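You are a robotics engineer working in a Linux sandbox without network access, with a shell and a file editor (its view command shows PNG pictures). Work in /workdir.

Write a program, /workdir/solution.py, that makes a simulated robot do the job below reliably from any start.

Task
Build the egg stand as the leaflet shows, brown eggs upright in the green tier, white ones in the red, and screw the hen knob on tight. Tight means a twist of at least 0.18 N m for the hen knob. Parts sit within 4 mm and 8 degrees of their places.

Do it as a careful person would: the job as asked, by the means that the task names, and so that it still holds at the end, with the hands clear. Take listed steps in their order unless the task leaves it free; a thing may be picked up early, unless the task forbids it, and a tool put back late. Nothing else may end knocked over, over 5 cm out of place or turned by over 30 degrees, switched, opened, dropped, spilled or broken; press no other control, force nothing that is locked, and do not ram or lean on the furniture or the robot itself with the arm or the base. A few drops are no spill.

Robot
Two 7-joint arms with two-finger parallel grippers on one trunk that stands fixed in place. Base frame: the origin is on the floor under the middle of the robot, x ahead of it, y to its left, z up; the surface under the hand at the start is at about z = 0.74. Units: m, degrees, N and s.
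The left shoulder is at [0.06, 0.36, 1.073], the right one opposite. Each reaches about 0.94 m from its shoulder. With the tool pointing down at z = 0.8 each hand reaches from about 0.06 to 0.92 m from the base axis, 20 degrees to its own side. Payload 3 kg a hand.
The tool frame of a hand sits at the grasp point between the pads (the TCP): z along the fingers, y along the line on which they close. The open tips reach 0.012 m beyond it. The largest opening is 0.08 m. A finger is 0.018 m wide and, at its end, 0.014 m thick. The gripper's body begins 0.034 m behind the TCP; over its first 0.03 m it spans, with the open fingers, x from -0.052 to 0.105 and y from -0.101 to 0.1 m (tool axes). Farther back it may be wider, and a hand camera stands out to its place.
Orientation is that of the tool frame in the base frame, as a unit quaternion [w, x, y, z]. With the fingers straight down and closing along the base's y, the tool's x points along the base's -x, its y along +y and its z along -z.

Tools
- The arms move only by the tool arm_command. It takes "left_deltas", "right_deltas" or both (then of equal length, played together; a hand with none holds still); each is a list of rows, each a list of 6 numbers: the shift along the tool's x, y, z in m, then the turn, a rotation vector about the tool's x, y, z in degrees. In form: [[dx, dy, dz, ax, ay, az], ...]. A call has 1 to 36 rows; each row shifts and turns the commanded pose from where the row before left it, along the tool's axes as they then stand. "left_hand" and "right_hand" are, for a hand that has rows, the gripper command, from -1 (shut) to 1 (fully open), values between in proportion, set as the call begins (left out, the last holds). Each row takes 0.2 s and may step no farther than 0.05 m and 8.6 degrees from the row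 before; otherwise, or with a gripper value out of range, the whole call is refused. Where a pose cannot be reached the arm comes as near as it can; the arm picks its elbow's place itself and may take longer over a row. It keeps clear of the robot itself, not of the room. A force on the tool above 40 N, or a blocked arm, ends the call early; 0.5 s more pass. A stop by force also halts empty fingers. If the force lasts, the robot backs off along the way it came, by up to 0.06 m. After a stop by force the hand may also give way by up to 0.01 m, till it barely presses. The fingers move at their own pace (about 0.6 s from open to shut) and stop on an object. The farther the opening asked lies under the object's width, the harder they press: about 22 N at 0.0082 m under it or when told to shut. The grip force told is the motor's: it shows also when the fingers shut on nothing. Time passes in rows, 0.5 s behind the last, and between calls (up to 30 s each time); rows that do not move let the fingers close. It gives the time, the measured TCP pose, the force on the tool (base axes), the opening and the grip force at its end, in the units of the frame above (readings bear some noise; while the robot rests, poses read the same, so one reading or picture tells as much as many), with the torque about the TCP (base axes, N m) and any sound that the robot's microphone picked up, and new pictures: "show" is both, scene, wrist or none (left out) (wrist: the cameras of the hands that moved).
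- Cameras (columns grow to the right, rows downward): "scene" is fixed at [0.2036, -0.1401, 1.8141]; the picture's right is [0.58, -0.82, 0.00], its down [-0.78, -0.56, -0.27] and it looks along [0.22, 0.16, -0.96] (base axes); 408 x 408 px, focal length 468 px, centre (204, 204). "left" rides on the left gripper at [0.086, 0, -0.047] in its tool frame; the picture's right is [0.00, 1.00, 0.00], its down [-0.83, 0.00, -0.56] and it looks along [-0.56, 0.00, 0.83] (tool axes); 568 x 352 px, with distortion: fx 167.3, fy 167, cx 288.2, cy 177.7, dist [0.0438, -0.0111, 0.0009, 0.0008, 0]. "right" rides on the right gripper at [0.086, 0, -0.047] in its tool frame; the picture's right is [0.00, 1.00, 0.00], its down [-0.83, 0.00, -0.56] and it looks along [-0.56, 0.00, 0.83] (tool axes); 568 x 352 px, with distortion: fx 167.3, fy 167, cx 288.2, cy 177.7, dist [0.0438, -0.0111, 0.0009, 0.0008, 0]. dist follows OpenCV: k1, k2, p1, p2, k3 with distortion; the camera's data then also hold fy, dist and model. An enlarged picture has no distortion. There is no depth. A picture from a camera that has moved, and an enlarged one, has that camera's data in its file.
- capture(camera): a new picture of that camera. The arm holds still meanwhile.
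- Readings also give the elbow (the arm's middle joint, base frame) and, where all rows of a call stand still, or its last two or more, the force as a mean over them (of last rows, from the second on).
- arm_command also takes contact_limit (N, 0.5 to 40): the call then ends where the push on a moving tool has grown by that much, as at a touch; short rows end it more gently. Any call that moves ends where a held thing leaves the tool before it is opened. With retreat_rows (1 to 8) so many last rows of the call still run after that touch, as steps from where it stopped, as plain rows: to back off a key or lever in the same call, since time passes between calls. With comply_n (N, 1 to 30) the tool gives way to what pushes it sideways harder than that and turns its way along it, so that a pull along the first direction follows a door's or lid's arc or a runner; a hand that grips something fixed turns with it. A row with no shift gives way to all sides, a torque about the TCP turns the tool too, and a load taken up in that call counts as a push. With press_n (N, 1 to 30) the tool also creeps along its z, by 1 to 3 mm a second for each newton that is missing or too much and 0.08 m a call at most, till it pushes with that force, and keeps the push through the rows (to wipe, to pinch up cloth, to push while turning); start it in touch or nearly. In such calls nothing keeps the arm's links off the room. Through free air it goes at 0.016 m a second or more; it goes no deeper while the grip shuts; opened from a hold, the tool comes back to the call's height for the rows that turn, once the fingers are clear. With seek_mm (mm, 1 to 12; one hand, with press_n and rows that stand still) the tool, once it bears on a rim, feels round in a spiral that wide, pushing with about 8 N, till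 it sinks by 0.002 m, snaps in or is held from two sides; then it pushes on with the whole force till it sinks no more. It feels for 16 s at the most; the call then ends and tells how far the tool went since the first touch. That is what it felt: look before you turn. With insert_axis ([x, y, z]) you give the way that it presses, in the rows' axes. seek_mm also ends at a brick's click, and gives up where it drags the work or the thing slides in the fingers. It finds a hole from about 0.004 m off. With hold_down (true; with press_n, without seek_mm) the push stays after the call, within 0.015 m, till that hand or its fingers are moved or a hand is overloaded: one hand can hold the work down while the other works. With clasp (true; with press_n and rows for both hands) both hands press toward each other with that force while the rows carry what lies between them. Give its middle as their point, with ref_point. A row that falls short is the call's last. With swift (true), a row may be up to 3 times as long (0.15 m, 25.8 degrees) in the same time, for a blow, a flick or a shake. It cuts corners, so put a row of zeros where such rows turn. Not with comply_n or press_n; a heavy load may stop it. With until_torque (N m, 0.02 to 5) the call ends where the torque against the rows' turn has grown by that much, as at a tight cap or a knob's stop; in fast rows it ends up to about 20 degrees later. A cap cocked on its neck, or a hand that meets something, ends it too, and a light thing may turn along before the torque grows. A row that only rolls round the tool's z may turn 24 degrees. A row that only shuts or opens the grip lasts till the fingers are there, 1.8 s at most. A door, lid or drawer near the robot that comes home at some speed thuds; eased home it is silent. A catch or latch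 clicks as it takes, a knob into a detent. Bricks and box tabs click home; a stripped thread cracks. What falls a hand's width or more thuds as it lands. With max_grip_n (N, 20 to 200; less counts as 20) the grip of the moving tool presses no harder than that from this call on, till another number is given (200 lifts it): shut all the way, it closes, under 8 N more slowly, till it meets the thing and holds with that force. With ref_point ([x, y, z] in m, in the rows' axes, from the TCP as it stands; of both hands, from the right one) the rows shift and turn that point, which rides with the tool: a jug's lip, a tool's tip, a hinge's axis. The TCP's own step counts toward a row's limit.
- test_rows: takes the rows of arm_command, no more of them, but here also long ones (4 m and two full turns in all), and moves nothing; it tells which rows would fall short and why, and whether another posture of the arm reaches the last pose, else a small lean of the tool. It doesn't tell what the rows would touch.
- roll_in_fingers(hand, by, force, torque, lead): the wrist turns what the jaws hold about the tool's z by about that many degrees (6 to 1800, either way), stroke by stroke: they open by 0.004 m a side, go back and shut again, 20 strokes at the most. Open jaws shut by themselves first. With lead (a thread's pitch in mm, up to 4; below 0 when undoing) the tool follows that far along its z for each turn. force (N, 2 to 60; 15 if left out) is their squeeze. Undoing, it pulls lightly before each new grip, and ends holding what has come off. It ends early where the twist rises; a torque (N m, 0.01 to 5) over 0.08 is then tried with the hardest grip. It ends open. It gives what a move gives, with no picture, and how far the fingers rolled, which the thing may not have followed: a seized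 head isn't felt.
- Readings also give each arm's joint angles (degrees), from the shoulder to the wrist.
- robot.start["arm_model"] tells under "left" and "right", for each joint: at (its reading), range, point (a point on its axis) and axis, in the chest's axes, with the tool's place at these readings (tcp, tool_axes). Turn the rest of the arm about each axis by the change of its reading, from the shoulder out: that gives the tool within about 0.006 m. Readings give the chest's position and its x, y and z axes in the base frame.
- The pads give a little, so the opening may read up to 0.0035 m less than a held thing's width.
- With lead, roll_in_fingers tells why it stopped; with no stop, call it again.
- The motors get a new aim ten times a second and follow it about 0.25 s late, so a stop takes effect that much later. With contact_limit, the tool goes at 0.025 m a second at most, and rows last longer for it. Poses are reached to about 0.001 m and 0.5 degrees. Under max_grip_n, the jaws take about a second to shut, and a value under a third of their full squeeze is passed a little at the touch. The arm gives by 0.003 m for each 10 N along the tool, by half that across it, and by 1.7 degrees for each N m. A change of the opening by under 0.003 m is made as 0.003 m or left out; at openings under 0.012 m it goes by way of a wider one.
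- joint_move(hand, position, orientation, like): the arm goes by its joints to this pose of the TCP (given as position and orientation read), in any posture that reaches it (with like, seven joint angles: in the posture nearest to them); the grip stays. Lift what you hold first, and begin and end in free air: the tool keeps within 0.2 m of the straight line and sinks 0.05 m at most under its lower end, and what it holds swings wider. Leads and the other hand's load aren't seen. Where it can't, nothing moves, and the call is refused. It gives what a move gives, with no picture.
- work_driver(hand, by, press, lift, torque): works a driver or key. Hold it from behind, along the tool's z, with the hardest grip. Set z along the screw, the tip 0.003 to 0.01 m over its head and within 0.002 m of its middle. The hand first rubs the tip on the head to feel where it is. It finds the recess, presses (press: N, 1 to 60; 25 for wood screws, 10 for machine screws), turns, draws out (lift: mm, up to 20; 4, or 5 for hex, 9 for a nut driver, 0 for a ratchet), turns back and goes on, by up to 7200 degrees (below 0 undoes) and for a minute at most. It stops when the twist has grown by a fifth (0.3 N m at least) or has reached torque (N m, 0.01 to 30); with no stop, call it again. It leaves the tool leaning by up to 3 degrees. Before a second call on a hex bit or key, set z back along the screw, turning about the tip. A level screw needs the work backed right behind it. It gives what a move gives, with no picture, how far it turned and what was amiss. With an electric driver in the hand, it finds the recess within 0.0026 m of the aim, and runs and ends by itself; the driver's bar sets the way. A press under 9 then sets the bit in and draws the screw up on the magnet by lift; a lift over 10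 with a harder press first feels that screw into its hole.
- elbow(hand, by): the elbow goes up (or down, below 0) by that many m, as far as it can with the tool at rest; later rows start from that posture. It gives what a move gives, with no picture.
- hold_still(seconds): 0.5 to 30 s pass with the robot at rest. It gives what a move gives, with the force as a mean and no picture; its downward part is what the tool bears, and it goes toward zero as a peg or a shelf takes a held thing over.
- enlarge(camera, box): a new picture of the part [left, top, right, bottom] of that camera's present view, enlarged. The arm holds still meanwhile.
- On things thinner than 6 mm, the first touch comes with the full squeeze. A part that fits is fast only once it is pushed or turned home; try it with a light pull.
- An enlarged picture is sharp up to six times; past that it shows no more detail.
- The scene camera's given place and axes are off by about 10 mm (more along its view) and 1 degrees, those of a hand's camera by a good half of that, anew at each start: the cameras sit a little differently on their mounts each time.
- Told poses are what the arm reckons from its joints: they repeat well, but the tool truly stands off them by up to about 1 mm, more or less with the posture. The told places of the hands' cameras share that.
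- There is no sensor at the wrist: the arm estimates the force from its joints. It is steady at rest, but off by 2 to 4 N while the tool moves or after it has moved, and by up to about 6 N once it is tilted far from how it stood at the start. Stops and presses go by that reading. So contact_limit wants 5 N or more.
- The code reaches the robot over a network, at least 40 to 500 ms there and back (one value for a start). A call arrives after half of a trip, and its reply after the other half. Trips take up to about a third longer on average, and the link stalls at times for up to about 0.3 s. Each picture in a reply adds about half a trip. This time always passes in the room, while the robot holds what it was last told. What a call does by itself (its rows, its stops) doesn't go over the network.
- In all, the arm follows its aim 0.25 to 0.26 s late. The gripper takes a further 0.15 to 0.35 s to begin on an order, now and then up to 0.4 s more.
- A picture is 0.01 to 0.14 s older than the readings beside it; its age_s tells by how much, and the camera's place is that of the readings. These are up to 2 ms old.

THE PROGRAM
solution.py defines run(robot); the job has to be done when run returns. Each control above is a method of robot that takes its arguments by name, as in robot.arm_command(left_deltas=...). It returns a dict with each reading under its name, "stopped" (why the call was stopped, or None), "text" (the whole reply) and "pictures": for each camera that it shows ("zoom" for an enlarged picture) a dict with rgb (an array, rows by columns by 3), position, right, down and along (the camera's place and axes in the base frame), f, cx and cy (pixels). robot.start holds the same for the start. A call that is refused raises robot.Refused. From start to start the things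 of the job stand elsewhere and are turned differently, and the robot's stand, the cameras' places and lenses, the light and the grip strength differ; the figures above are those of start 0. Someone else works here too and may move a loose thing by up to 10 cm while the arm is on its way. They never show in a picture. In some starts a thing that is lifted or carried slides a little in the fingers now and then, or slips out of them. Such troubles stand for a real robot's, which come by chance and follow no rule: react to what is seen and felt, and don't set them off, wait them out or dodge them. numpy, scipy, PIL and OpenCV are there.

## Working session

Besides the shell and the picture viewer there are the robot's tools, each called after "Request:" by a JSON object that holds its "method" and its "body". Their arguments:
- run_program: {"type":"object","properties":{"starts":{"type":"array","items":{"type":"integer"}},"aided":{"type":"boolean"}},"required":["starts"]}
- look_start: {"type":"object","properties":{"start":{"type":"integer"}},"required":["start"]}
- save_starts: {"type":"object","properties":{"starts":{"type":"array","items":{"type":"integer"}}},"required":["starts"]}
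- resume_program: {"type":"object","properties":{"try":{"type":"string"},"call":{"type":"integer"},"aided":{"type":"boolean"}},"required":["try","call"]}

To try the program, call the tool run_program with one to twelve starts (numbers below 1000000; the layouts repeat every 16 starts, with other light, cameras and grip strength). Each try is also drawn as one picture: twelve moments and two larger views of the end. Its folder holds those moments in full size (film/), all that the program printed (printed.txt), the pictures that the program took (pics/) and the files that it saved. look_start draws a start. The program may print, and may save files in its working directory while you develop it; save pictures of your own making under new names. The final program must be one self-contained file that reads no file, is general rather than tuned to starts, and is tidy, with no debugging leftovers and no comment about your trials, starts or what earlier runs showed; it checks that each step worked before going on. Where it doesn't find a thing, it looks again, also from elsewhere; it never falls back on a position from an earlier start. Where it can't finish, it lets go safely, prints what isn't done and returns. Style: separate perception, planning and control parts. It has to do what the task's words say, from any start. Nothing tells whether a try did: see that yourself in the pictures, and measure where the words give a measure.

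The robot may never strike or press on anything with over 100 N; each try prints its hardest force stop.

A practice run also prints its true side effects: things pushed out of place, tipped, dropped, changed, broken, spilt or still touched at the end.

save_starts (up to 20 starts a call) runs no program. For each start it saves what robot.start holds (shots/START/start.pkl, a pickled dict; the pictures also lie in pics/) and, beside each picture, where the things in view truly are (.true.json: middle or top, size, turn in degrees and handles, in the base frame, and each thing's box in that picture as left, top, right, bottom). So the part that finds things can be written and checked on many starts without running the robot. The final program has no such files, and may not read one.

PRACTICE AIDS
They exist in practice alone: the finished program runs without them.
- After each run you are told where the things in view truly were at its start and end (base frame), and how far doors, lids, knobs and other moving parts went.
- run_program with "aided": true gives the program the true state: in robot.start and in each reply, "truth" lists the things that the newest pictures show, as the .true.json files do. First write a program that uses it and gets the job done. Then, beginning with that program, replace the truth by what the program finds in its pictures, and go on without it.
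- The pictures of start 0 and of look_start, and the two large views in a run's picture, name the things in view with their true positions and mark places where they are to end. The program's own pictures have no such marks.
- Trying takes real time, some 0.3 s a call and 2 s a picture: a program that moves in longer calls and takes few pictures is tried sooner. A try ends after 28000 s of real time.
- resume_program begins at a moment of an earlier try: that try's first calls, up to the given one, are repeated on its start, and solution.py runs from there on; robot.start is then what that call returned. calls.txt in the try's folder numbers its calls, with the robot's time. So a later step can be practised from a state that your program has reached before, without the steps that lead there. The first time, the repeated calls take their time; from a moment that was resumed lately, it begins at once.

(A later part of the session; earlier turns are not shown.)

```bash
cd /workdir && ls -la . src dev && cat src/00_head.py src/10_models.py
```

```text
.:
total 48
drwxr-xr-x  8 agent agent  4096 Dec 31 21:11 .
drwxr-xr-x 22 root  root   4096 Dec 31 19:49 ..
drwxr-xr-x  2 agent agent  4096 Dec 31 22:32 dev
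drwxr-xr-x  2 agent agent  4096 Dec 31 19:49 pics
drwxr-xr-x 27 agent agent  4096 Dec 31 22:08 runs
drwxr-xr-x 25 agent agent  4096 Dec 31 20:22 shots
-rw-r--r--  1 agent agent 12687 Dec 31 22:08 solution.py
drwxr-xr-x  2 agent agent  4096 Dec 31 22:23 src
drwxr-xr-x  3 agent agent  4096 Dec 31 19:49 start0

dev:
total 9356
drwxr-xr-x 2 agent agent    4096 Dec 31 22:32 .
drwxr-xr-x 8 agent agent    4096 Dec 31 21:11 ..
-rw-r--r-- 1 agent agent 1836110 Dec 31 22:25 a.png
-rw-r--r-- 1 agent agent 3266724 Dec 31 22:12 b.png
-rw-r--r-- 1 agent agent    5284 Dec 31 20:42 base.py
-rw-r--r-- 1 agent agent   16053 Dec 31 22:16 cal_cam.pkl
-rw-r--r-- 1 agent agent   16053 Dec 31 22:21 cal_tool.pkl
-rw-r--r-- 1 agent agent    3282 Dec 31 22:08 collect.py
-rw-r--r-- 1 agent agent     252 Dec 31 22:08 data.py
-rw-r--r-- 1 agent agent    2714 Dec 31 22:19 hens.pkl
-rw-r--r-- 1 agent agent    3826 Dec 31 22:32 lib.py
-rw-r--r-- 1 agent agent    1460 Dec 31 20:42 model0.py
-rw-r--r-- 1 agent agent     826 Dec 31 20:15 mont.py
-rw-r--r-- 1 agent agent     931 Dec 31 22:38 o1.txt
-rw-r--r-- 1 agent agent     481 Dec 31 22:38 o2.txt
-rw-r--r-- 1 agent agent    1183 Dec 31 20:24 rect.py
-rw-r--r-- 1 agent agent    3741 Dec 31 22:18 shapefit.py
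-rw-r--r-- 1 agent agent    1056 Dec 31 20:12 sheet.py
-rw-r--r-- 1 agent agent 2095649 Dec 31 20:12 sheet0.png
-rw-r--r-- 1 agent agent 2229562 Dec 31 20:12 sheet1.png
-rw-r--r-- 1 agent agent     971 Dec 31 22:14 t0.py
-rw-r--r-- 1 agent agent     857 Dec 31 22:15 t1.py
-rw-r--r-- 1 agent agent     361 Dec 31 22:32 t10.py
-rw-r--r-- 1 agent agent    1529 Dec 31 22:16 t2.py
-rw-r--r-- 1 agent agent     414 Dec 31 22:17 t3.py
-rw-r--r-- 1 agent agent    2476 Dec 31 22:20 t4.py
-rw-r--r-- 1 agent agent     381 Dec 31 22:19 t5.py
-rw-r--r-- 1 agent agent    1166 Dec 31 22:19 t6.py
-rw-r--r-- 1 agent agent     672 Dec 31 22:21 t7.py
-rw-r--r-- 1 agent agent    2496 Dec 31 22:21 t8.py
-rw-r--r-- 1 agent agent     701 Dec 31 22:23 t9.py
-rw-r--r-- 1 agent agent     638 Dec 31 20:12 truths.py

src:
total 64
drwxr-xr-x 2 agent agent  4096 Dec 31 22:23 .
drwxr-xr-x 8 agent agent  4096 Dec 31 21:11 ..
-rw-r--r-- 1 agent agent  6188 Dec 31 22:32 00_head.py
-rw-r--r-- 1 agent agent  7004 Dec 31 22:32 10_models.py
-rw-r--r-- 1 agent agent 15101 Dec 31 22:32 20_perception.py
-rw-r--r-- 1 agent agent 17670 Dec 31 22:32 25_finding.py
-rw-r--r-- 1 agent agent  3234 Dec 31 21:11 40_control.py
"""Builds the egg stand: collar, green tier, brown eggs, long collar, red tier, white eggs, collar, hen.

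Lengths are in metres. A pose is a 4 x 4 matrix. A part's own frame has its origin in the middle
of its underside and z along its axis.
"""
from dataclasses import dataclass
from functools import cached_property
from itertools import product

import cv2
import numpy as np
from scipy import ndimage
from scipy.spatial import cKDTree
from scipy.spatial.transform import Rotation

MM = 0.001
HANDS = ("left", "right")
UP = np.array([0.0, 0.0, 1.0])


# ======================================================================================
# Geometry
# ======================================================================================

def turn(vector):
    """Rotation matrix of a rotation vector (radians)."""
    return Rotation.from_rotvec(vector).as_matrix()


def turn_vector(matrix):
    return Rotation.from_matrix(matrix).as_rotvec()


def about(axis, degrees):
    return turn(np.eye(3)["xyz".index(axis)] * np.radians(degrees))


def make_pose(position=(0, 0, 0), rotation=np.eye(3)):
    pose = np.eye(4)
    pose[:3, :3], pose[:3, 3] = rotation, position
    return pose


def invert(pose):
    return make_pose(-pose[:3, :3].T @ pose[:3, 3], pose[:3, :3].T)


def apply(pose, points):
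    return np.asarray(points) @ pose[:3, :3].T + pose[:3, 3]


def shifted(pose, shift):
    return make_pose(pose[:3, 3] + shift, pose[:3, :3])


def at_height(pose, z):
    return shifted(pose, UP * (z - pose[2, 3]))


def heading(pose):
    """Direction of a pose's x axis about the vertical, in degrees."""
    return np.degrees(np.arctan2(pose[1, 0], pose[0, 0]))


def tilt(pose):
    """Angle between a pose's z axis and the vertical, in degrees."""
    return np.degrees(np.arccos(np.clip(pose[2, 2], -1, 1)))


def distance(a, b):
    return np.linalg.norm(a[:3, 3] - b[:3, 3])


def angle_between(a, b):
    return np.degrees(np.linalg.norm(turn_vector(a[:3, :3].T @ b[:3, :3])))


def between(a, b, step, step_degrees):
    """Evenly spaced poses from just after a up to b."""
    count = int(max(1, np.ceil(distance(a, b) / step), np.ceil(angle_between(a, b) / step_degrees)))
    swing = turn_vector(a[:3, :3].T @ b[:3, :3])
    return [make_pose(a[:3, 3] + t * (b[:3, 3] - a[:3, 3]), a[:3, :3] @ turn(t * swing))
            for t in np.arange(1, count + 1) / count]


def tool_down(yaw=0.0, lean=0.0):
    """Fingers down and the camera looking towards `yaw`; a lean above 0 lifts the camera's side."""
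    return about("z", yaw) @ about("y", lean) @ np.diag([-1.0, 1.0, -1.0])


class Chain:
    """Kinematics of one arm, for many postures at once."""

    def __init__(self, model, chest):
        self.zero = np.radians(model["at"])
        self.limits = np.radians(model["range"])
        self.points = apply(chest, model["point"])
        axes = np.array(model["axis"]) @ chest[:3, :3].T
        self.axes = axes / np.linalg.norm(axes, axis=1, keepdims=True)
        tool = Rotation.from_matrix(np.array(model["tool_axes"]).T).as_matrix()
        self.tool = chest @ make_pose(model["tcp"], tool)
        self.shoulder = self.points[0]

    def forward(self, joints):
        """Tool poses, and each joint's point and axis."""
        joints = np.atleast_2d(joints)
        frame = np.tile(np.eye(4), (len(joints), 1, 1))
        points, axes = [], []
        for point, axis, angle in zip(self.points, self.axes, (joints - self.zero).T):
            points.append(frame[:, :3, :3] @ point + frame[:, :3, 3])
            axes.append(frame[:, :3, :3] @ axis)
            step = np.tile(np.eye(4), (len(joints), 1, 1))
            step[:, :3, :3] = turn(angle[:, None] * axis)
            step[:, :3, 3] = point - step[:, :3, :3] @ point
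            frame = frame @ step
        return frame @ self.tool, np.stack(points, 1), np.stack(axes, 1)

    def solve(self, poses):
        """Elbow-up postures for the poses, and a cost for each: infinite where out of reach."""
        poses = np.reshape(poses, (-1, 4, 4))
        way = poses[:, :3, 3] - 0.2 * poses[:, :3, 2] - self.shoulder
        joints = np.tile(np.radians([0.0, 15, 0, 115, 0, 55, 0]), (len(poses), 1))
        joints[:, 0] = np.arctan2(way[:, 1], way[:, 0]) * np.sign(self.axes[0, 2])
        low, high = self.limits.T
        for _ in range(40):
            tool, points, axes = self.forward(joints)
            twist = (tool[:, :3, :3].transpose(0, 2, 1) @ poses[:, :3, :3])
            roll = np.arctan2(twist[:, 1, 0] - twist[:, 0, 1], twist[:, 0, 0] + twist[:, 1, 1])
            joints[:, 6] += roll * np.sign(self.axes[6] @ self.tool[:3, 2])
            error = np.hstack([poses[:, :3, 3] - tool[:, :3, 3],
                               0.3 * np.cross(tool[:, :3, 2], poses[:, :3, 2])])
            swing = axes - (axes @ tool[:, :3, 2:3]) * tool[:, None, :3, 2]
            jacobian = np.concatenate([np.cross(axes, tool[:, None, :3, 3] - points), 0.3 * swing], 2)
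            jacobian = jacobian[:, :6].transpose(0, 2, 1)
            normal = jacobian.transpose(0, 2, 1) @ jacobian + np.diag([1e-4, 1e-4, 1.0, 1e-4, 1e-4, 1e-4])
            step = np.linalg.solve(normal, jacobian.transpose(0, 2, 1) @ error[..., None])[..., 0]
            step[:, 2] = 0
            step *= 0.35 / np.maximum(0.35, np.abs(step).max(1, keepdims=True))
            joints[:, :6] = np.clip(joints[:, :6] + step, low[:6], high[:6])
        middle = (low[6] + high[6]) / 2
        joints[:, 6] = (joints[:, 6] - middle + np.pi) % (2 * np.pi) - np.pi + middle
        cost = self.strain(joints)
        cost[np.linalg.norm(error, axis=1) > 2 * MM] = np.inf
        return joints, cost

    def strain(self, joints):
        """How near a posture is to a joint's end, a stretched elbow or a straight wrist."""
        angles = np.degrees(joints)
        low, high = np.degrees(self.limits.T)
        room = np.minimum(angles - low, high - angles)
        cost = np.clip(1 - room / 25, 0, None).sum(1)
        cost += np.clip((60 - angles[:, 3]) / 20, 0, None) + np.clip((20 - angles[:, 5]) / 15, 0, None)
        cost[(room.min(1) < 6) | (room[:, 6] < 12) | (angles[:, 3] < 38)] = np.inf
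        return cost


# ======================================================================================
# Models of the things (sizes in millimetres)
# ======================================================================================

def lathe(profile, sides=24, at=(0, 0, 0), rotation=np.eye(3), stretch=(1, 1, 1)):
    """A closed (radius, height) outline swept round z, as a grid of corner points.

    With four sides the radius is half the width across the flats.
    """
    radius, height = np.array(profile, float).T
    radius = np.maximum(radius, 0.001) * (np.sqrt(2) if sides == 4 else 1)
    angle = (np.arange(sides) + 0.5) * 2 * np.pi / sides
    grid = np.stack([np.outer(radius, np.cos(angle)), np.outer(radius, np.sin(angle)),
                     np.outer(height, np.ones(sides))], -1)
    return ((grid * stretch) @ rotation.T + at) * MM


def tube(inner, outer, low, high):
    return [(inner, low), (outer, low), (outer, high), (inner, high)]


def block(size, at, rotation=np.eye(3)):
    return lathe(tube(0, 0.5, -0.5, 0.5), 4, at, rotation, size)


def plate(corners, thickness):
    """A convex plate in the x-z plane, its corners given clockwise."""
    x, z = np.array(corners, float).T
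    rim, across = np.column_stack([x, 0 * x, z]), np.array([0, thickness / 2, 0])
    middle = rim.mean(0) + (rim - rim.mean(0)) * 1e-4
    return np.stack([middle - across, rim - across, rim + across, middle + across]) * MM


def ball(size, at):
    angle = np.linspace(0, np.pi, 11)
    return lathe(np.column_stack([np.sin(angle), -np.cos(angle)]) / 2, 20, at, stretch=size)


class Shape:
    """A solid made of swept pieces: its flat faces, their edges, and points spread over it."""

    def __init__(self, *grids, spacing=3 * MM):
        faces, edges, sides = [], [], []
        for grid in grids:
            number = sum(map(len, faces)) + np.arange(grid[..., 0].size).reshape(grid.shape[:2])
            along, across = np.roll(grid, -1, 1), np.roll(grid, -1, 0)
            faces.append(np.stack([grid, along, np.roll(along, -1, 0), across], 2).reshape(-1, 4, 3))
            for axis, end in enumerate((along, across)):
                edges.append(np.stack([grid, end], 2).reshape(-1, 2, 3))
                sides.append(np.stack([number, np.roll(number, 1, axis)], 2).reshape(-1, 2))
        faces, edges, sides = map(np.concatenate, (faces, edges, sides))
        normals = np.cross(faces[:, 2] - faces[:, 0], faces[:, 3] - faces[:, 1])
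        width = np.linalg.norm(faces[:, [1, 2]] - faces[:, [0, 3]], axis=2).max(1)
        real = width > 0.6 * MM
        keep = real[sides].all(1) & (np.linalg.norm(edges[:, 1] - edges[:, 0], axis=1) > 0.6 * MM)
        self.faces = faces[real]
        self.normals = normals[real] / np.linalg.norm(normals[real], axis=1, keepdims=True)
        self.levels = (self.normals * self.faces[:, 0]).sum(1)
        self.edges, self.sides = edges[keep], (np.cumsum(real) - 1)[sides[keep]]
        self.sharp = np.prod(self.normals[self.sides], 1).sum(1) < 0.8
        self.corners = np.unique(self.faces.reshape(-1, 3).round(6), axis=0)
        self.middle = (self.corners.min(0) + self.corners.max(0)) / 2
        self.radius = np.linalg.norm(self.corners - self.middle, axis=1).max()
        self.points = self.spread(spacing)

    def spread(self, spacing):
        points = []
        for a, b, c, d in self.faces:
            u, v = (np.linspace(0, 1, 2 + int(max(np.linalg.norm(p), np.linalg.norm(q)) / spacing))
                    for p, q in ((b - a, c - d), (d - a, c - b)))
            near, far = a + np.outer(u, b - a), d + np.outer(u, c - d)
            points.append((near + v[:, None, None] * (far - near)).reshape(-1, 3))
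        points = np.concatenate(points)
        return points[np.unique(np.round(points / spacing), axis=0, return_index=True)[1]]


def collar_shape(height):
    return Shape(lathe([(10.5, 0), (14.5, 0), (14.5, height), (10.5, height), (8.8, height - 2), (8.8, 2)], 32))


def tier_shape(reach, first_arm):
    pieces = [lathe(tube(6.4, 14, 0, 24), 4)]
    for arm in range(4):
        way = about("z", first_arm + 90 * arm)
        pieces.append(lathe(tube(17.4, 23.5, 0, 5.7), 32, way @ (reach, 0, 0)))
        pieces.append(block((reach - 32, 9.8, 5.4), way @ ((reach - 10) / 2, 0, 2.7), way))
    return Shape(*pieces)


EGG = Shape(lathe([(0, 0), (8, 0), (12.9, 4), (18.3, 10.5), (20.5, 18), (21.3, 25), (20.3, 33), (17.4, 41.5),
                   (13.3, 49), (8.2, 54), (0, 56)], 32))
SHORT_COLLAR, LONG_COLLAR = collar_shape(18), collar_shape(40)
GREEN_TIER, RED_TIER = tier_shape(64, 0), tier_shape(54, 45)
FOOT = Shape(lathe([(0, 0), (62, 0), (62, 4), (14, 18), (0, 18)], 64),
             lathe([(0, 17), (5.9, 17), (5.9, 133), (3, 140), (0, 140)], 4),
             lathe([(0, 139), (3.9, 139), (3.9, 154.6), (3.2, 155.6), (0, 155.6)], 16))
HEN = Shape(lathe([(4, 0), (13, 0), (13, 16), (10.9, 19), (4, 19)]),
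            ball((40, 27, 24.7), (0, 0, 29.2)),
            lathe([(0, 32), (6.5, 32), (6.5, 47), (3, 53), (0, 53.5)], 16, (12, 0, 0)),
            plate([(7.5, 51), (7.5, 56.2), (12, 58.6), (16.5, 56.2), (16.5, 51)], 3),
            lathe([(0, 0), (2.2, 0), (0.8, 4.5), (0, 4.5)], 6, (17.8, 0, 46.5), about("y", 90)),
            plate([(-20, 33), (-23.2, 51), (-17.8, 51), (-9.6, 39)], 5.7))
BOARD_SIZE, TRAY_SIZE, HOLE_RADIUS, HOLE_OFFSET = (318.5, 778, 9), (56, 137, 14), 17.5, 37.5
TRAYS = [(-105, -237.5), (-35, -275), (35, -237.5), (105, -275)]
BOARD = Shape(block(BOARD_SIZE, (0, 0, -4.5)), *[block(TRAY_SIZE, (x, y, 7)) for x, y in TRAYS], spacing=4 * MM)
LEAFLET = Shape(plate([(-96.5, 0), (0, 265), (96.5, 0)], 420), spacing=6 * MM)
LEAFLET_HEM = Shape(block((30, 420, 1), (-81.5, 0, 0)))

CORE = {EGG: 21 * MM, HEN: 14 * MM, SHORT_COLLAR: 11 * MM, LONG_COLLAR: 14 * MM, GREEN_TIER: 14 * MM, RED_TIER: 14 * MM}
POST_TOP, STUD_TOP, THREAD_PITCH = 133 * MM, 156 * MM, 1.25 * MM


@dataclass(eq=False)
class Seat:
    """A part's place on the stand, in the foot's frame, and the part that was seen to sit there."""
    name: str
    shape: Shape
    colour: str
    pose: np.ndarray
    thing: object = None


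def leaflet_steps():
    """The seats in the leaflet's order. Opposite rings follow each other, so the tier stays level."""
    def on_post(name, shape, colour, height):
        return [Seat(name, shape, colour, make_pose(UP * height * MM))]

    def in_rings(colour, reach, first_arm, height):
        return [Seat(f"{colour} egg", EGG, colour, make_pose(about("z", first_arm + arm) @ (reach, 0, height) * MM))
                for arm in (0, 180, 90, 270)]

    return [on_post("lower short collar", SHORT_COLLAR, "brown", 18), on_post("green tier", GREEN_TIER, "green", 36),
            in_rings("brown", 64, 0, 32.3), on_post("long collar", LONG_COLLAR, "brown", 60),
            on_post("red tier", RED_TIER, "red", 100), in_rings("white", 54, 45, 96.3),
            on_post("upper short collar", SHORT_COLLAR, "brown", 124), on_post("hen knob", HEN, "white", 142)]
```

```bash
cd /workdir && cat src/20_perception.py
```

```text
# ======================================================================================
# Perception: pictures, and fitting models to them
# ======================================================================================

# Bands of warmth (red over green; 0 on the board, 1 on the table) and the softness of their ends.
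COLOURS = {"green": (-99, -2, 1.5), "dark": (-2.5, 0.8, 0.8), "white": (-2, -0.4, 0.4), "cream": (-0.5, 0.5, 0.5),
           "bare": (-0.4, 2.2, 0.4), "brown": (1.45, 4.2, 0.5), "red": (3.8, 99, 1.5)}

# How far a thing may be expected to shift along (m) and turn about (radians) the three axes.
FREE = np.array([0.02, 0.02, 0.02, 0.5, 0.5, 0.5])
LEVEL = np.array([0.02, 0.02, 0.02, 1e-4, 1e-4, 0.5])
SLIDING = np.array([0.02, 0.02, 3e-4, 1e-4, 1e-4, 0.1])
ON_POST = np.array([1e-3, 1e-3, 3e-3, 0.04, 0.04, 0.08])
MOUNT_FREEDOM = np.array([0.01, 0.01, 0.01, 0.02, 0.02, 0.02])


@dataclass(eq=False)
class Thing:
    shape: Shape
    pose: np.ndarray
    colour: str = ""
    score: float = 0.0

    @property
    def middle(self):
        return apply(self.pose, self.shape.middle)

    @property
    def points(self):
        return apply(self.pose, self.shape.points)

    def moved(self, pose):
        return Thing(self.shape, pose, self.colour, self.score)


@dataclass(eq=False)
class Camera:
    """Where a hand's camera truly sits in the tool frame, and how warm board and table look to it."""
    mount: np.ndarray
    doubt: float = 8 * MM
    board_warmth: float = 0.0
    table_warmth: float = 0.0


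class Sight:
    """The geometry of a pinhole camera."""

    def __init__(self, pose, f=500.0, centre=(0.0, 0.0)):
        self.pose, self.f, self.centre = pose, f, np.array(centre)

    @property
    def eye(self):
        return self.pose[:3, 3]

    def project(self, points):
        local = (points - self.eye) @ self.pose[:3, :3]
        return self.centre + self.f * local[..., :2] / np.maximum(local[..., 2:], 5 * MM)

    def scale(self, point):
        """Pixels to the millimetre at a point."""
        return self.f * MM / np.linalg.norm(point - self.eye)

    def across(self, points, ways):
        """The direction in the picture that crosses an outline at each of its points."""
        along = self.project(points + ways * 0.1 * MM) - self.project(points)
        return along[:, ::-1] * (1, -1) / (np.linalg.norm(along, axis=1, keepdims=True) + 1e-9)

    def hidden(self, points, things):
        """Which of the points lie behind one of the things."""
        hidden = np.zeros(len(points), bool)
        pixels, length = self.project(points), np.linalg.norm(points - self.eye, axis=1)
        for thing in things:
            shape, reach = thing.shape, thing.middle - self.eye
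            passing = reach @ reach - ((points - self.eye) @ reach / length) ** 2 < shape.radius ** 2
            near = np.flatnonzero(passing & ~hidden)
            if not len(near):
                continue
            height = shape.normals @ apply(invert(thing.pose), self.eye) - shape.levels
            front = np.flatnonzero(height > 0)
            corners = self.project(apply(thing.pose, shape.faces[front]))
            low, high, x, y = corners.min(1), corners.max(1), pixels[near, :1], pixels[near, 1:]
            i, j = np.nonzero((x > low[:, 0]) & (x < high[:, 0]) & (y > low[:, 1]) & (y < high[:, 1]))
            i, face = near[i], front[j]
            a = corners[j] - pixels[i, None]
            b = np.roll(a, -1, 1)
            inside = (a[..., 0] * b[..., 1] - a[..., 1] * b[..., 0] <= 1e-6).all(1)
            approach = ((self.eye - points[i]) @ thing.pose[:3, :3] * shape.normals[face]).sum(1)
            hidden[i[inside & (height[face] < approach * (1 - MM / length[i]))]] = True
        return hidden


class View(Sight):
    """One picture without distortion, with the tool pose and opening at which it was taken."""

    def __init__(self, picture, camera, tool, opening):
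        super().__init__(None, picture["f"], (picture["cx"] - 0.5, picture["cy"] - 0.5))
        self.camera, self.tool, self.opening = camera, tool, opening
        rgb = picture["rgb"].astype(np.float32)
        if "dist" in picture:
            told, plain = (np.array([[self.f, 0, self.centre[0]], [0, fy, self.centre[1]], [0, 0, 1]])
                           for fy in (picture["fy"], self.f))
            maps = cv2.initUndistortRectifyMap(told, np.array(picture["dist"], float), None, plain,
                                               rgb.shape[1::-1], cv2.CV_32FC1)
            rgb = cv2.remap(rgb, *maps, cv2.INTER_CUBIC, borderMode=cv2.BORDER_REPLICATE)
        self.rgb = cv2.GaussianBlur(np.clip(rgb, 0, 255), (0, 0), 0.7)
        self.warmth = np.log((self.rgb[..., 0] + 4) / (self.rgb[..., 1] + 4))
        self.dark_level = 0.5 * np.percentile(self.rgb[::4, ::4, 1], 70)
        self.place()

    def place(self):
        """Takes the camera's present mount, and masks the fingers and the picture's rim."""
        self.pose = self.tool @ self.camera.mount
        self.clear = np.zeros(self.rgb.shape[:2], np.uint8)
        self.clear[3:-3, 3:-3] = 1
        for corners in hand_in_view(self.opening, self.camera.doubt):
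            pixels = np.clip(self.project(apply(self.tool, corners)), -9000, 9000)
            cv2.fillConvexPoly(self.clear, cv2.convexHull(pixels.astype(np.int32)), 0)

    def shows(self, pixels):
        column, row = np.moveaxis(np.round(pixels).astype(int), -1, 0)
        return self.clear[np.clip(row, 0, self.clear.shape[0] - 1), np.clip(column, 0, self.clear.shape[1] - 1)] > 0

    def sees(self, points):
        return self.shows(self.project(points))

    def sample(self, image, pixels):
        """Values at pixel positions that are arranged in rows and columns."""
        return cv2.remap(image, pixels.astype(np.float32), None, cv2.INTER_LINEAR, borderMode=cv2.BORDER_REPLICATE)

    def tones(self, points):
        """Warmth and brightness at the points, and where these can be trusted."""
        pixels = self.project(points)
        rgb = self.sample(self.rgb, pixels)
        return self.sample(self.warmth, pixels), rgb[..., 1], self.shows(pixels) & (rgb[..., 0] < 251)

    def colour(self, name, points):
        """How surely the points show the named colour, and where that can be told."""
        def above(value, limit, softness):
            return np.clip(0.5 + (value - limit) / softness, 0, 1)

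        warmth, light, seen = self.tones(points)
        warmth = (warmth - self.camera.board_warmth) / (self.camera.table_warmth - self.camera.board_warmth)
        low, high, softness = COLOURS[name]
        dark = above(self.dark_level, light, 20)
        shade = {"dark": dark, "white": 1 - dark}.get(name, 1)
        return above(warmth, low, softness) * above(high, warmth, softness) * shade, seen

    @cached_property
    def grain(self):
        """Strength and direction (as a doubled angle) of the edges near each pixel."""
        rgb = cv2.GaussianBlur(self.rgb, (0, 0), self.f / 600)
        level = cv2.blur(rgb, (9, 9)) + 25
        dx, dy = (cv2.Sobel(rgb, cv2.CV_32F, *axis, scale=0.25) / level for axis in ((1, 0), (0, 1)))
        dx, dy = (2.3 * change - 1.3 * change.mean(2, keepdims=True) for change in (dx, dy))
        xx, yy, xy = (dx * dx).mean(2), (dy * dy).mean(2), (dx * dy).mean(2)
        grain = np.dstack([xx - yy, 2 * xy]) / (xx + yy + 0.07 ** 2)[..., None]
        return cv2.GaussianBlur(grain, (0, 0), self.f / 250)

    def outline(self, thing, others=(), creases=False, count=120):
        """Points, in the thing's frame, on the edges that this picture should show, with their directions."""
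        shape = thing.shape
        first, second = (shape.normals @ apply(invert(thing.pose), self.eye) > shape.levels)[shape.sides].T
        edges = shape.edges[(first != second) | (creases & shape.sharp & first)]
        pixels = self.project(apply(thing.pose, edges))
        length = np.linalg.norm(pixels[:, 1] - pixels[:, 0], axis=1)
        total = np.cumsum(length)
        marks = np.arange(1, length.sum(), max(3, length.sum() / count))
        edge = np.searchsorted(total, marks)
        ways = edges[edge, 1] - edges[edge, 0]
        points = edges[edge, 1] - ways * ((total[edge] - marks) / length[edge])[:, None]
        seen = self.shows(self.project(apply(thing.pose, points)))
        seen[seen] = ~self.hidden(apply(thing.pose, points[seen]), others if shape is EGG else [thing, *others])
        return points[seen], ways[seen] / np.linalg.norm(ways[seen], axis=1, keepdims=True)

    def match(self, points, ways, reach):
        """Seeks an edge within `reach` pixels of each outline point.

        Returns its offset in pixels, how clear it is, and how a shift of the point changes the offset.
        """
        pixels, across = self.project(points), self.across(points, ways)
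        steps = np.arange(-reach - 2, reach + 3)
        lines = pixels[:, None] + steps[:, None] * across[:, None]
        side = across[:, None, ::-1] * (1, -1)
        colours = sum(self.sample(self.rgb, lines + k * side) for k in (-1, 0, 1)) / 3
        change = (colours[:, 2:] - colours[:, :-2]) / (colours.mean(1, keepdims=True) + 25)
        light = change.mean(2, keepdims=True)
        strength = np.sqrt(light[..., 0] ** 2 + 3 * ((change - light) ** 2).sum(2))
        before, middle, after, steps = strength[:, :-2], strength[:, 1:-1], strength[:, 2:], steps[2:-2]
        clarity = (middle > before) * (middle >= after) * self.shows(lines[:, 2:-2]) * middle / (middle + 0.08)
        best = np.arange(len(points)), np.argmax(clarity * np.exp(-(steps / reach) ** 2), 1)
        bend = np.maximum(2 * middle[best] - before[best] - after[best], 1e-6)
        offset = steps[best[1]] + np.clip(0.5 * (after[best] - before[best]) / bend, -0.5, 0.5)
        slope = np.column_stack([self.f * across, -(across * (pixels - self.centre)).sum(1)]) @ self.pose[:3, :3].T
        return offset, clarity[best], slope / ((points - self.eye) @ self.pose[:3, 2:3])


def hand_in_view(opening, margin):
    """Corner points, in the tool frame, of the convex parts of the hand that its camera sees."""
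    def prism(*sections):
        return np.array([(sx * (x * MM + margin), y, z * MM) for x, ys, z in sections for sx in (-1, 1) for y in ys])

    def span(side, inner, outer):
        return side * (opening / 2 + inner * MM - margin), side * (opening / 2 + outer * MM + margin)

    parts = [prism((14, (-0.11, 0.11), -33), (22, (-0.11, 0.11), -52))]
    for side in (-1, 1):
        parts.append(prism((9, span(side, 0, 14.5), 12 + margin / MM), (9, span(side, 0, 16), -7)))
        parts.append(prism((9, span(side, 1, 16), -7), (11.5, span(side, 6, 27), -34)))
    return parts


def nudged(pose, step, pivot):
    """A pose after a small shift and a small turn about a pivot."""
    rotation = turn(step[3:])
    return make_pose(pivot + step[:3] + rotation @ (pose[:3, 3] - pivot), rotation @ pose[:3, :3])


def fit(things, views, others=(), reaches=(5, 3, 2, 1), freedom=None, cameras=(), count=120, axes=np.eye(3)):
    """Moves the things, and the given cameras, till the outlines lie on edges in the pictures.

    `reaches` are the distances, in mm, over which edges are sought in each round.
    `freedom` tells for each thing how far it may move along and about `axes`.
    """
    freedom = np.concatenate([*(freedom or [FREE] * len(things)), *[MOUNT_FREEDOM] * len(cameras)])
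    moved = np.zeros(len(freedom))
    for reach in reaches:
        outlines = []
        for view, (number, thing) in product(views, enumerate(things)):
            scale, rest = view.scale(thing.middle), [other for other in (*things, *others) if other is not thing]
            points, ways = view.outline(thing, rest, reach <= 2 and scale > 1.2, count)
            if len(points) > 5:
                outlines.append((view, number, points, ways, int(max(2, round(reach * scale)))))
        for _ in range(2 if outlines else 0):
            blocks = []
            for view, number, points, ways, pixels in outlines:
                thing = things[number]
                points = apply(thing.pose, points)
                offset, clarity, slope = view.match(points, ways @ thing.pose[:3, :3].T, pixels)
                rows = np.zeros((len(points), len(freedom) // 6, 2, 3))
                rows[:, number] = np.stack([slope, np.cross(points - thing.middle, slope)], 1) @ axes
                if view.camera in cameras:
                    rows[:, len(things) + cameras.index(view.camera)] = -np.stack(
                        [slope, np.cross(points - view.eye, slope)], 1) @ view.tool[:3, :3]
                blocks.append((rows.reshape(len(points), -1), offset, clarity, np.full(len(points), 0.3 + 0.2 * pixels)))
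            rows, offset, clarity, spread = map(np.concatenate, zip(*blocks))
            step = np.zeros(len(freedom))
            for _ in range(4):
                weight = clarity / (1 + ((offset - rows @ step) / spread) ** 2) ** 2 / spread ** 2 / 8
                step = np.linalg.solve((rows.T * weight) @ rows + np.diag(freedom ** -2.0),
                                       rows.T @ (weight * offset) - moved / freedom ** 2)
            moved += step
            for thing, part in zip(things, step.reshape(-1, 2, 3)):
                thing.pose = nudged(thing.pose, (part @ axes.T).ravel(), thing.middle)
            for camera, part in zip(cameras, step.reshape(-1, 6)[len(things):]):
                camera.mount = nudged(camera.mount, part, camera.mount[:3, 3])
            for view in views if cameras else ():
                view.place()


def share_of_colour(colour, points, views):
    """Share of the pictures in which the points, arranged in rows and columns, show a colour."""
    total, count = np.zeros(points.shape[:2], np.float32), np.full(points.shape[:2], 0.3, np.float32)
    for view in views:
        value, seen = view.colour(colour, points)
        total += seen * value
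        count += seen
    return total / count


def agreement(thing, views, others=()):
    """How well the pictures bear out a thing's outline and colour, from 0 to about 1."""
    others = [other for other in others if other is not thing]
    edges, count, tinted, spots = 0.0, 10, 0.7, 1
    inner = (0.3 * thing.middle + 0.7 * thing.points)[::len(thing.shape.points) // 40]
    for view in views:
        scale = view.scale(thing.middle)
        points, ways = view.outline(thing, others, scale > 1.2 and thing.shape is not HEN)
        if len(points) > 5:
            offset, clarity, _ = view.match(apply(thing.pose, points), ways @ thing.pose[:3, :3].T, int(2 + scale))
            edges += np.sum(np.minimum(clarity / 0.4, 1) * np.exp(-(offset / (0.7 + 0.5 * scale)) ** 2))
            count += len(points)
            if thing.colour in ("white", "brown"):
                value, seen = view.colour(thing.colour, inner[None])
                seen &= ~view.hidden(inner, others)
                tinted, spots = tinted + value[seen].sum(), spots + seen.sum()
    return edges / count * min(1, 0.4 + tinted / spots)
```

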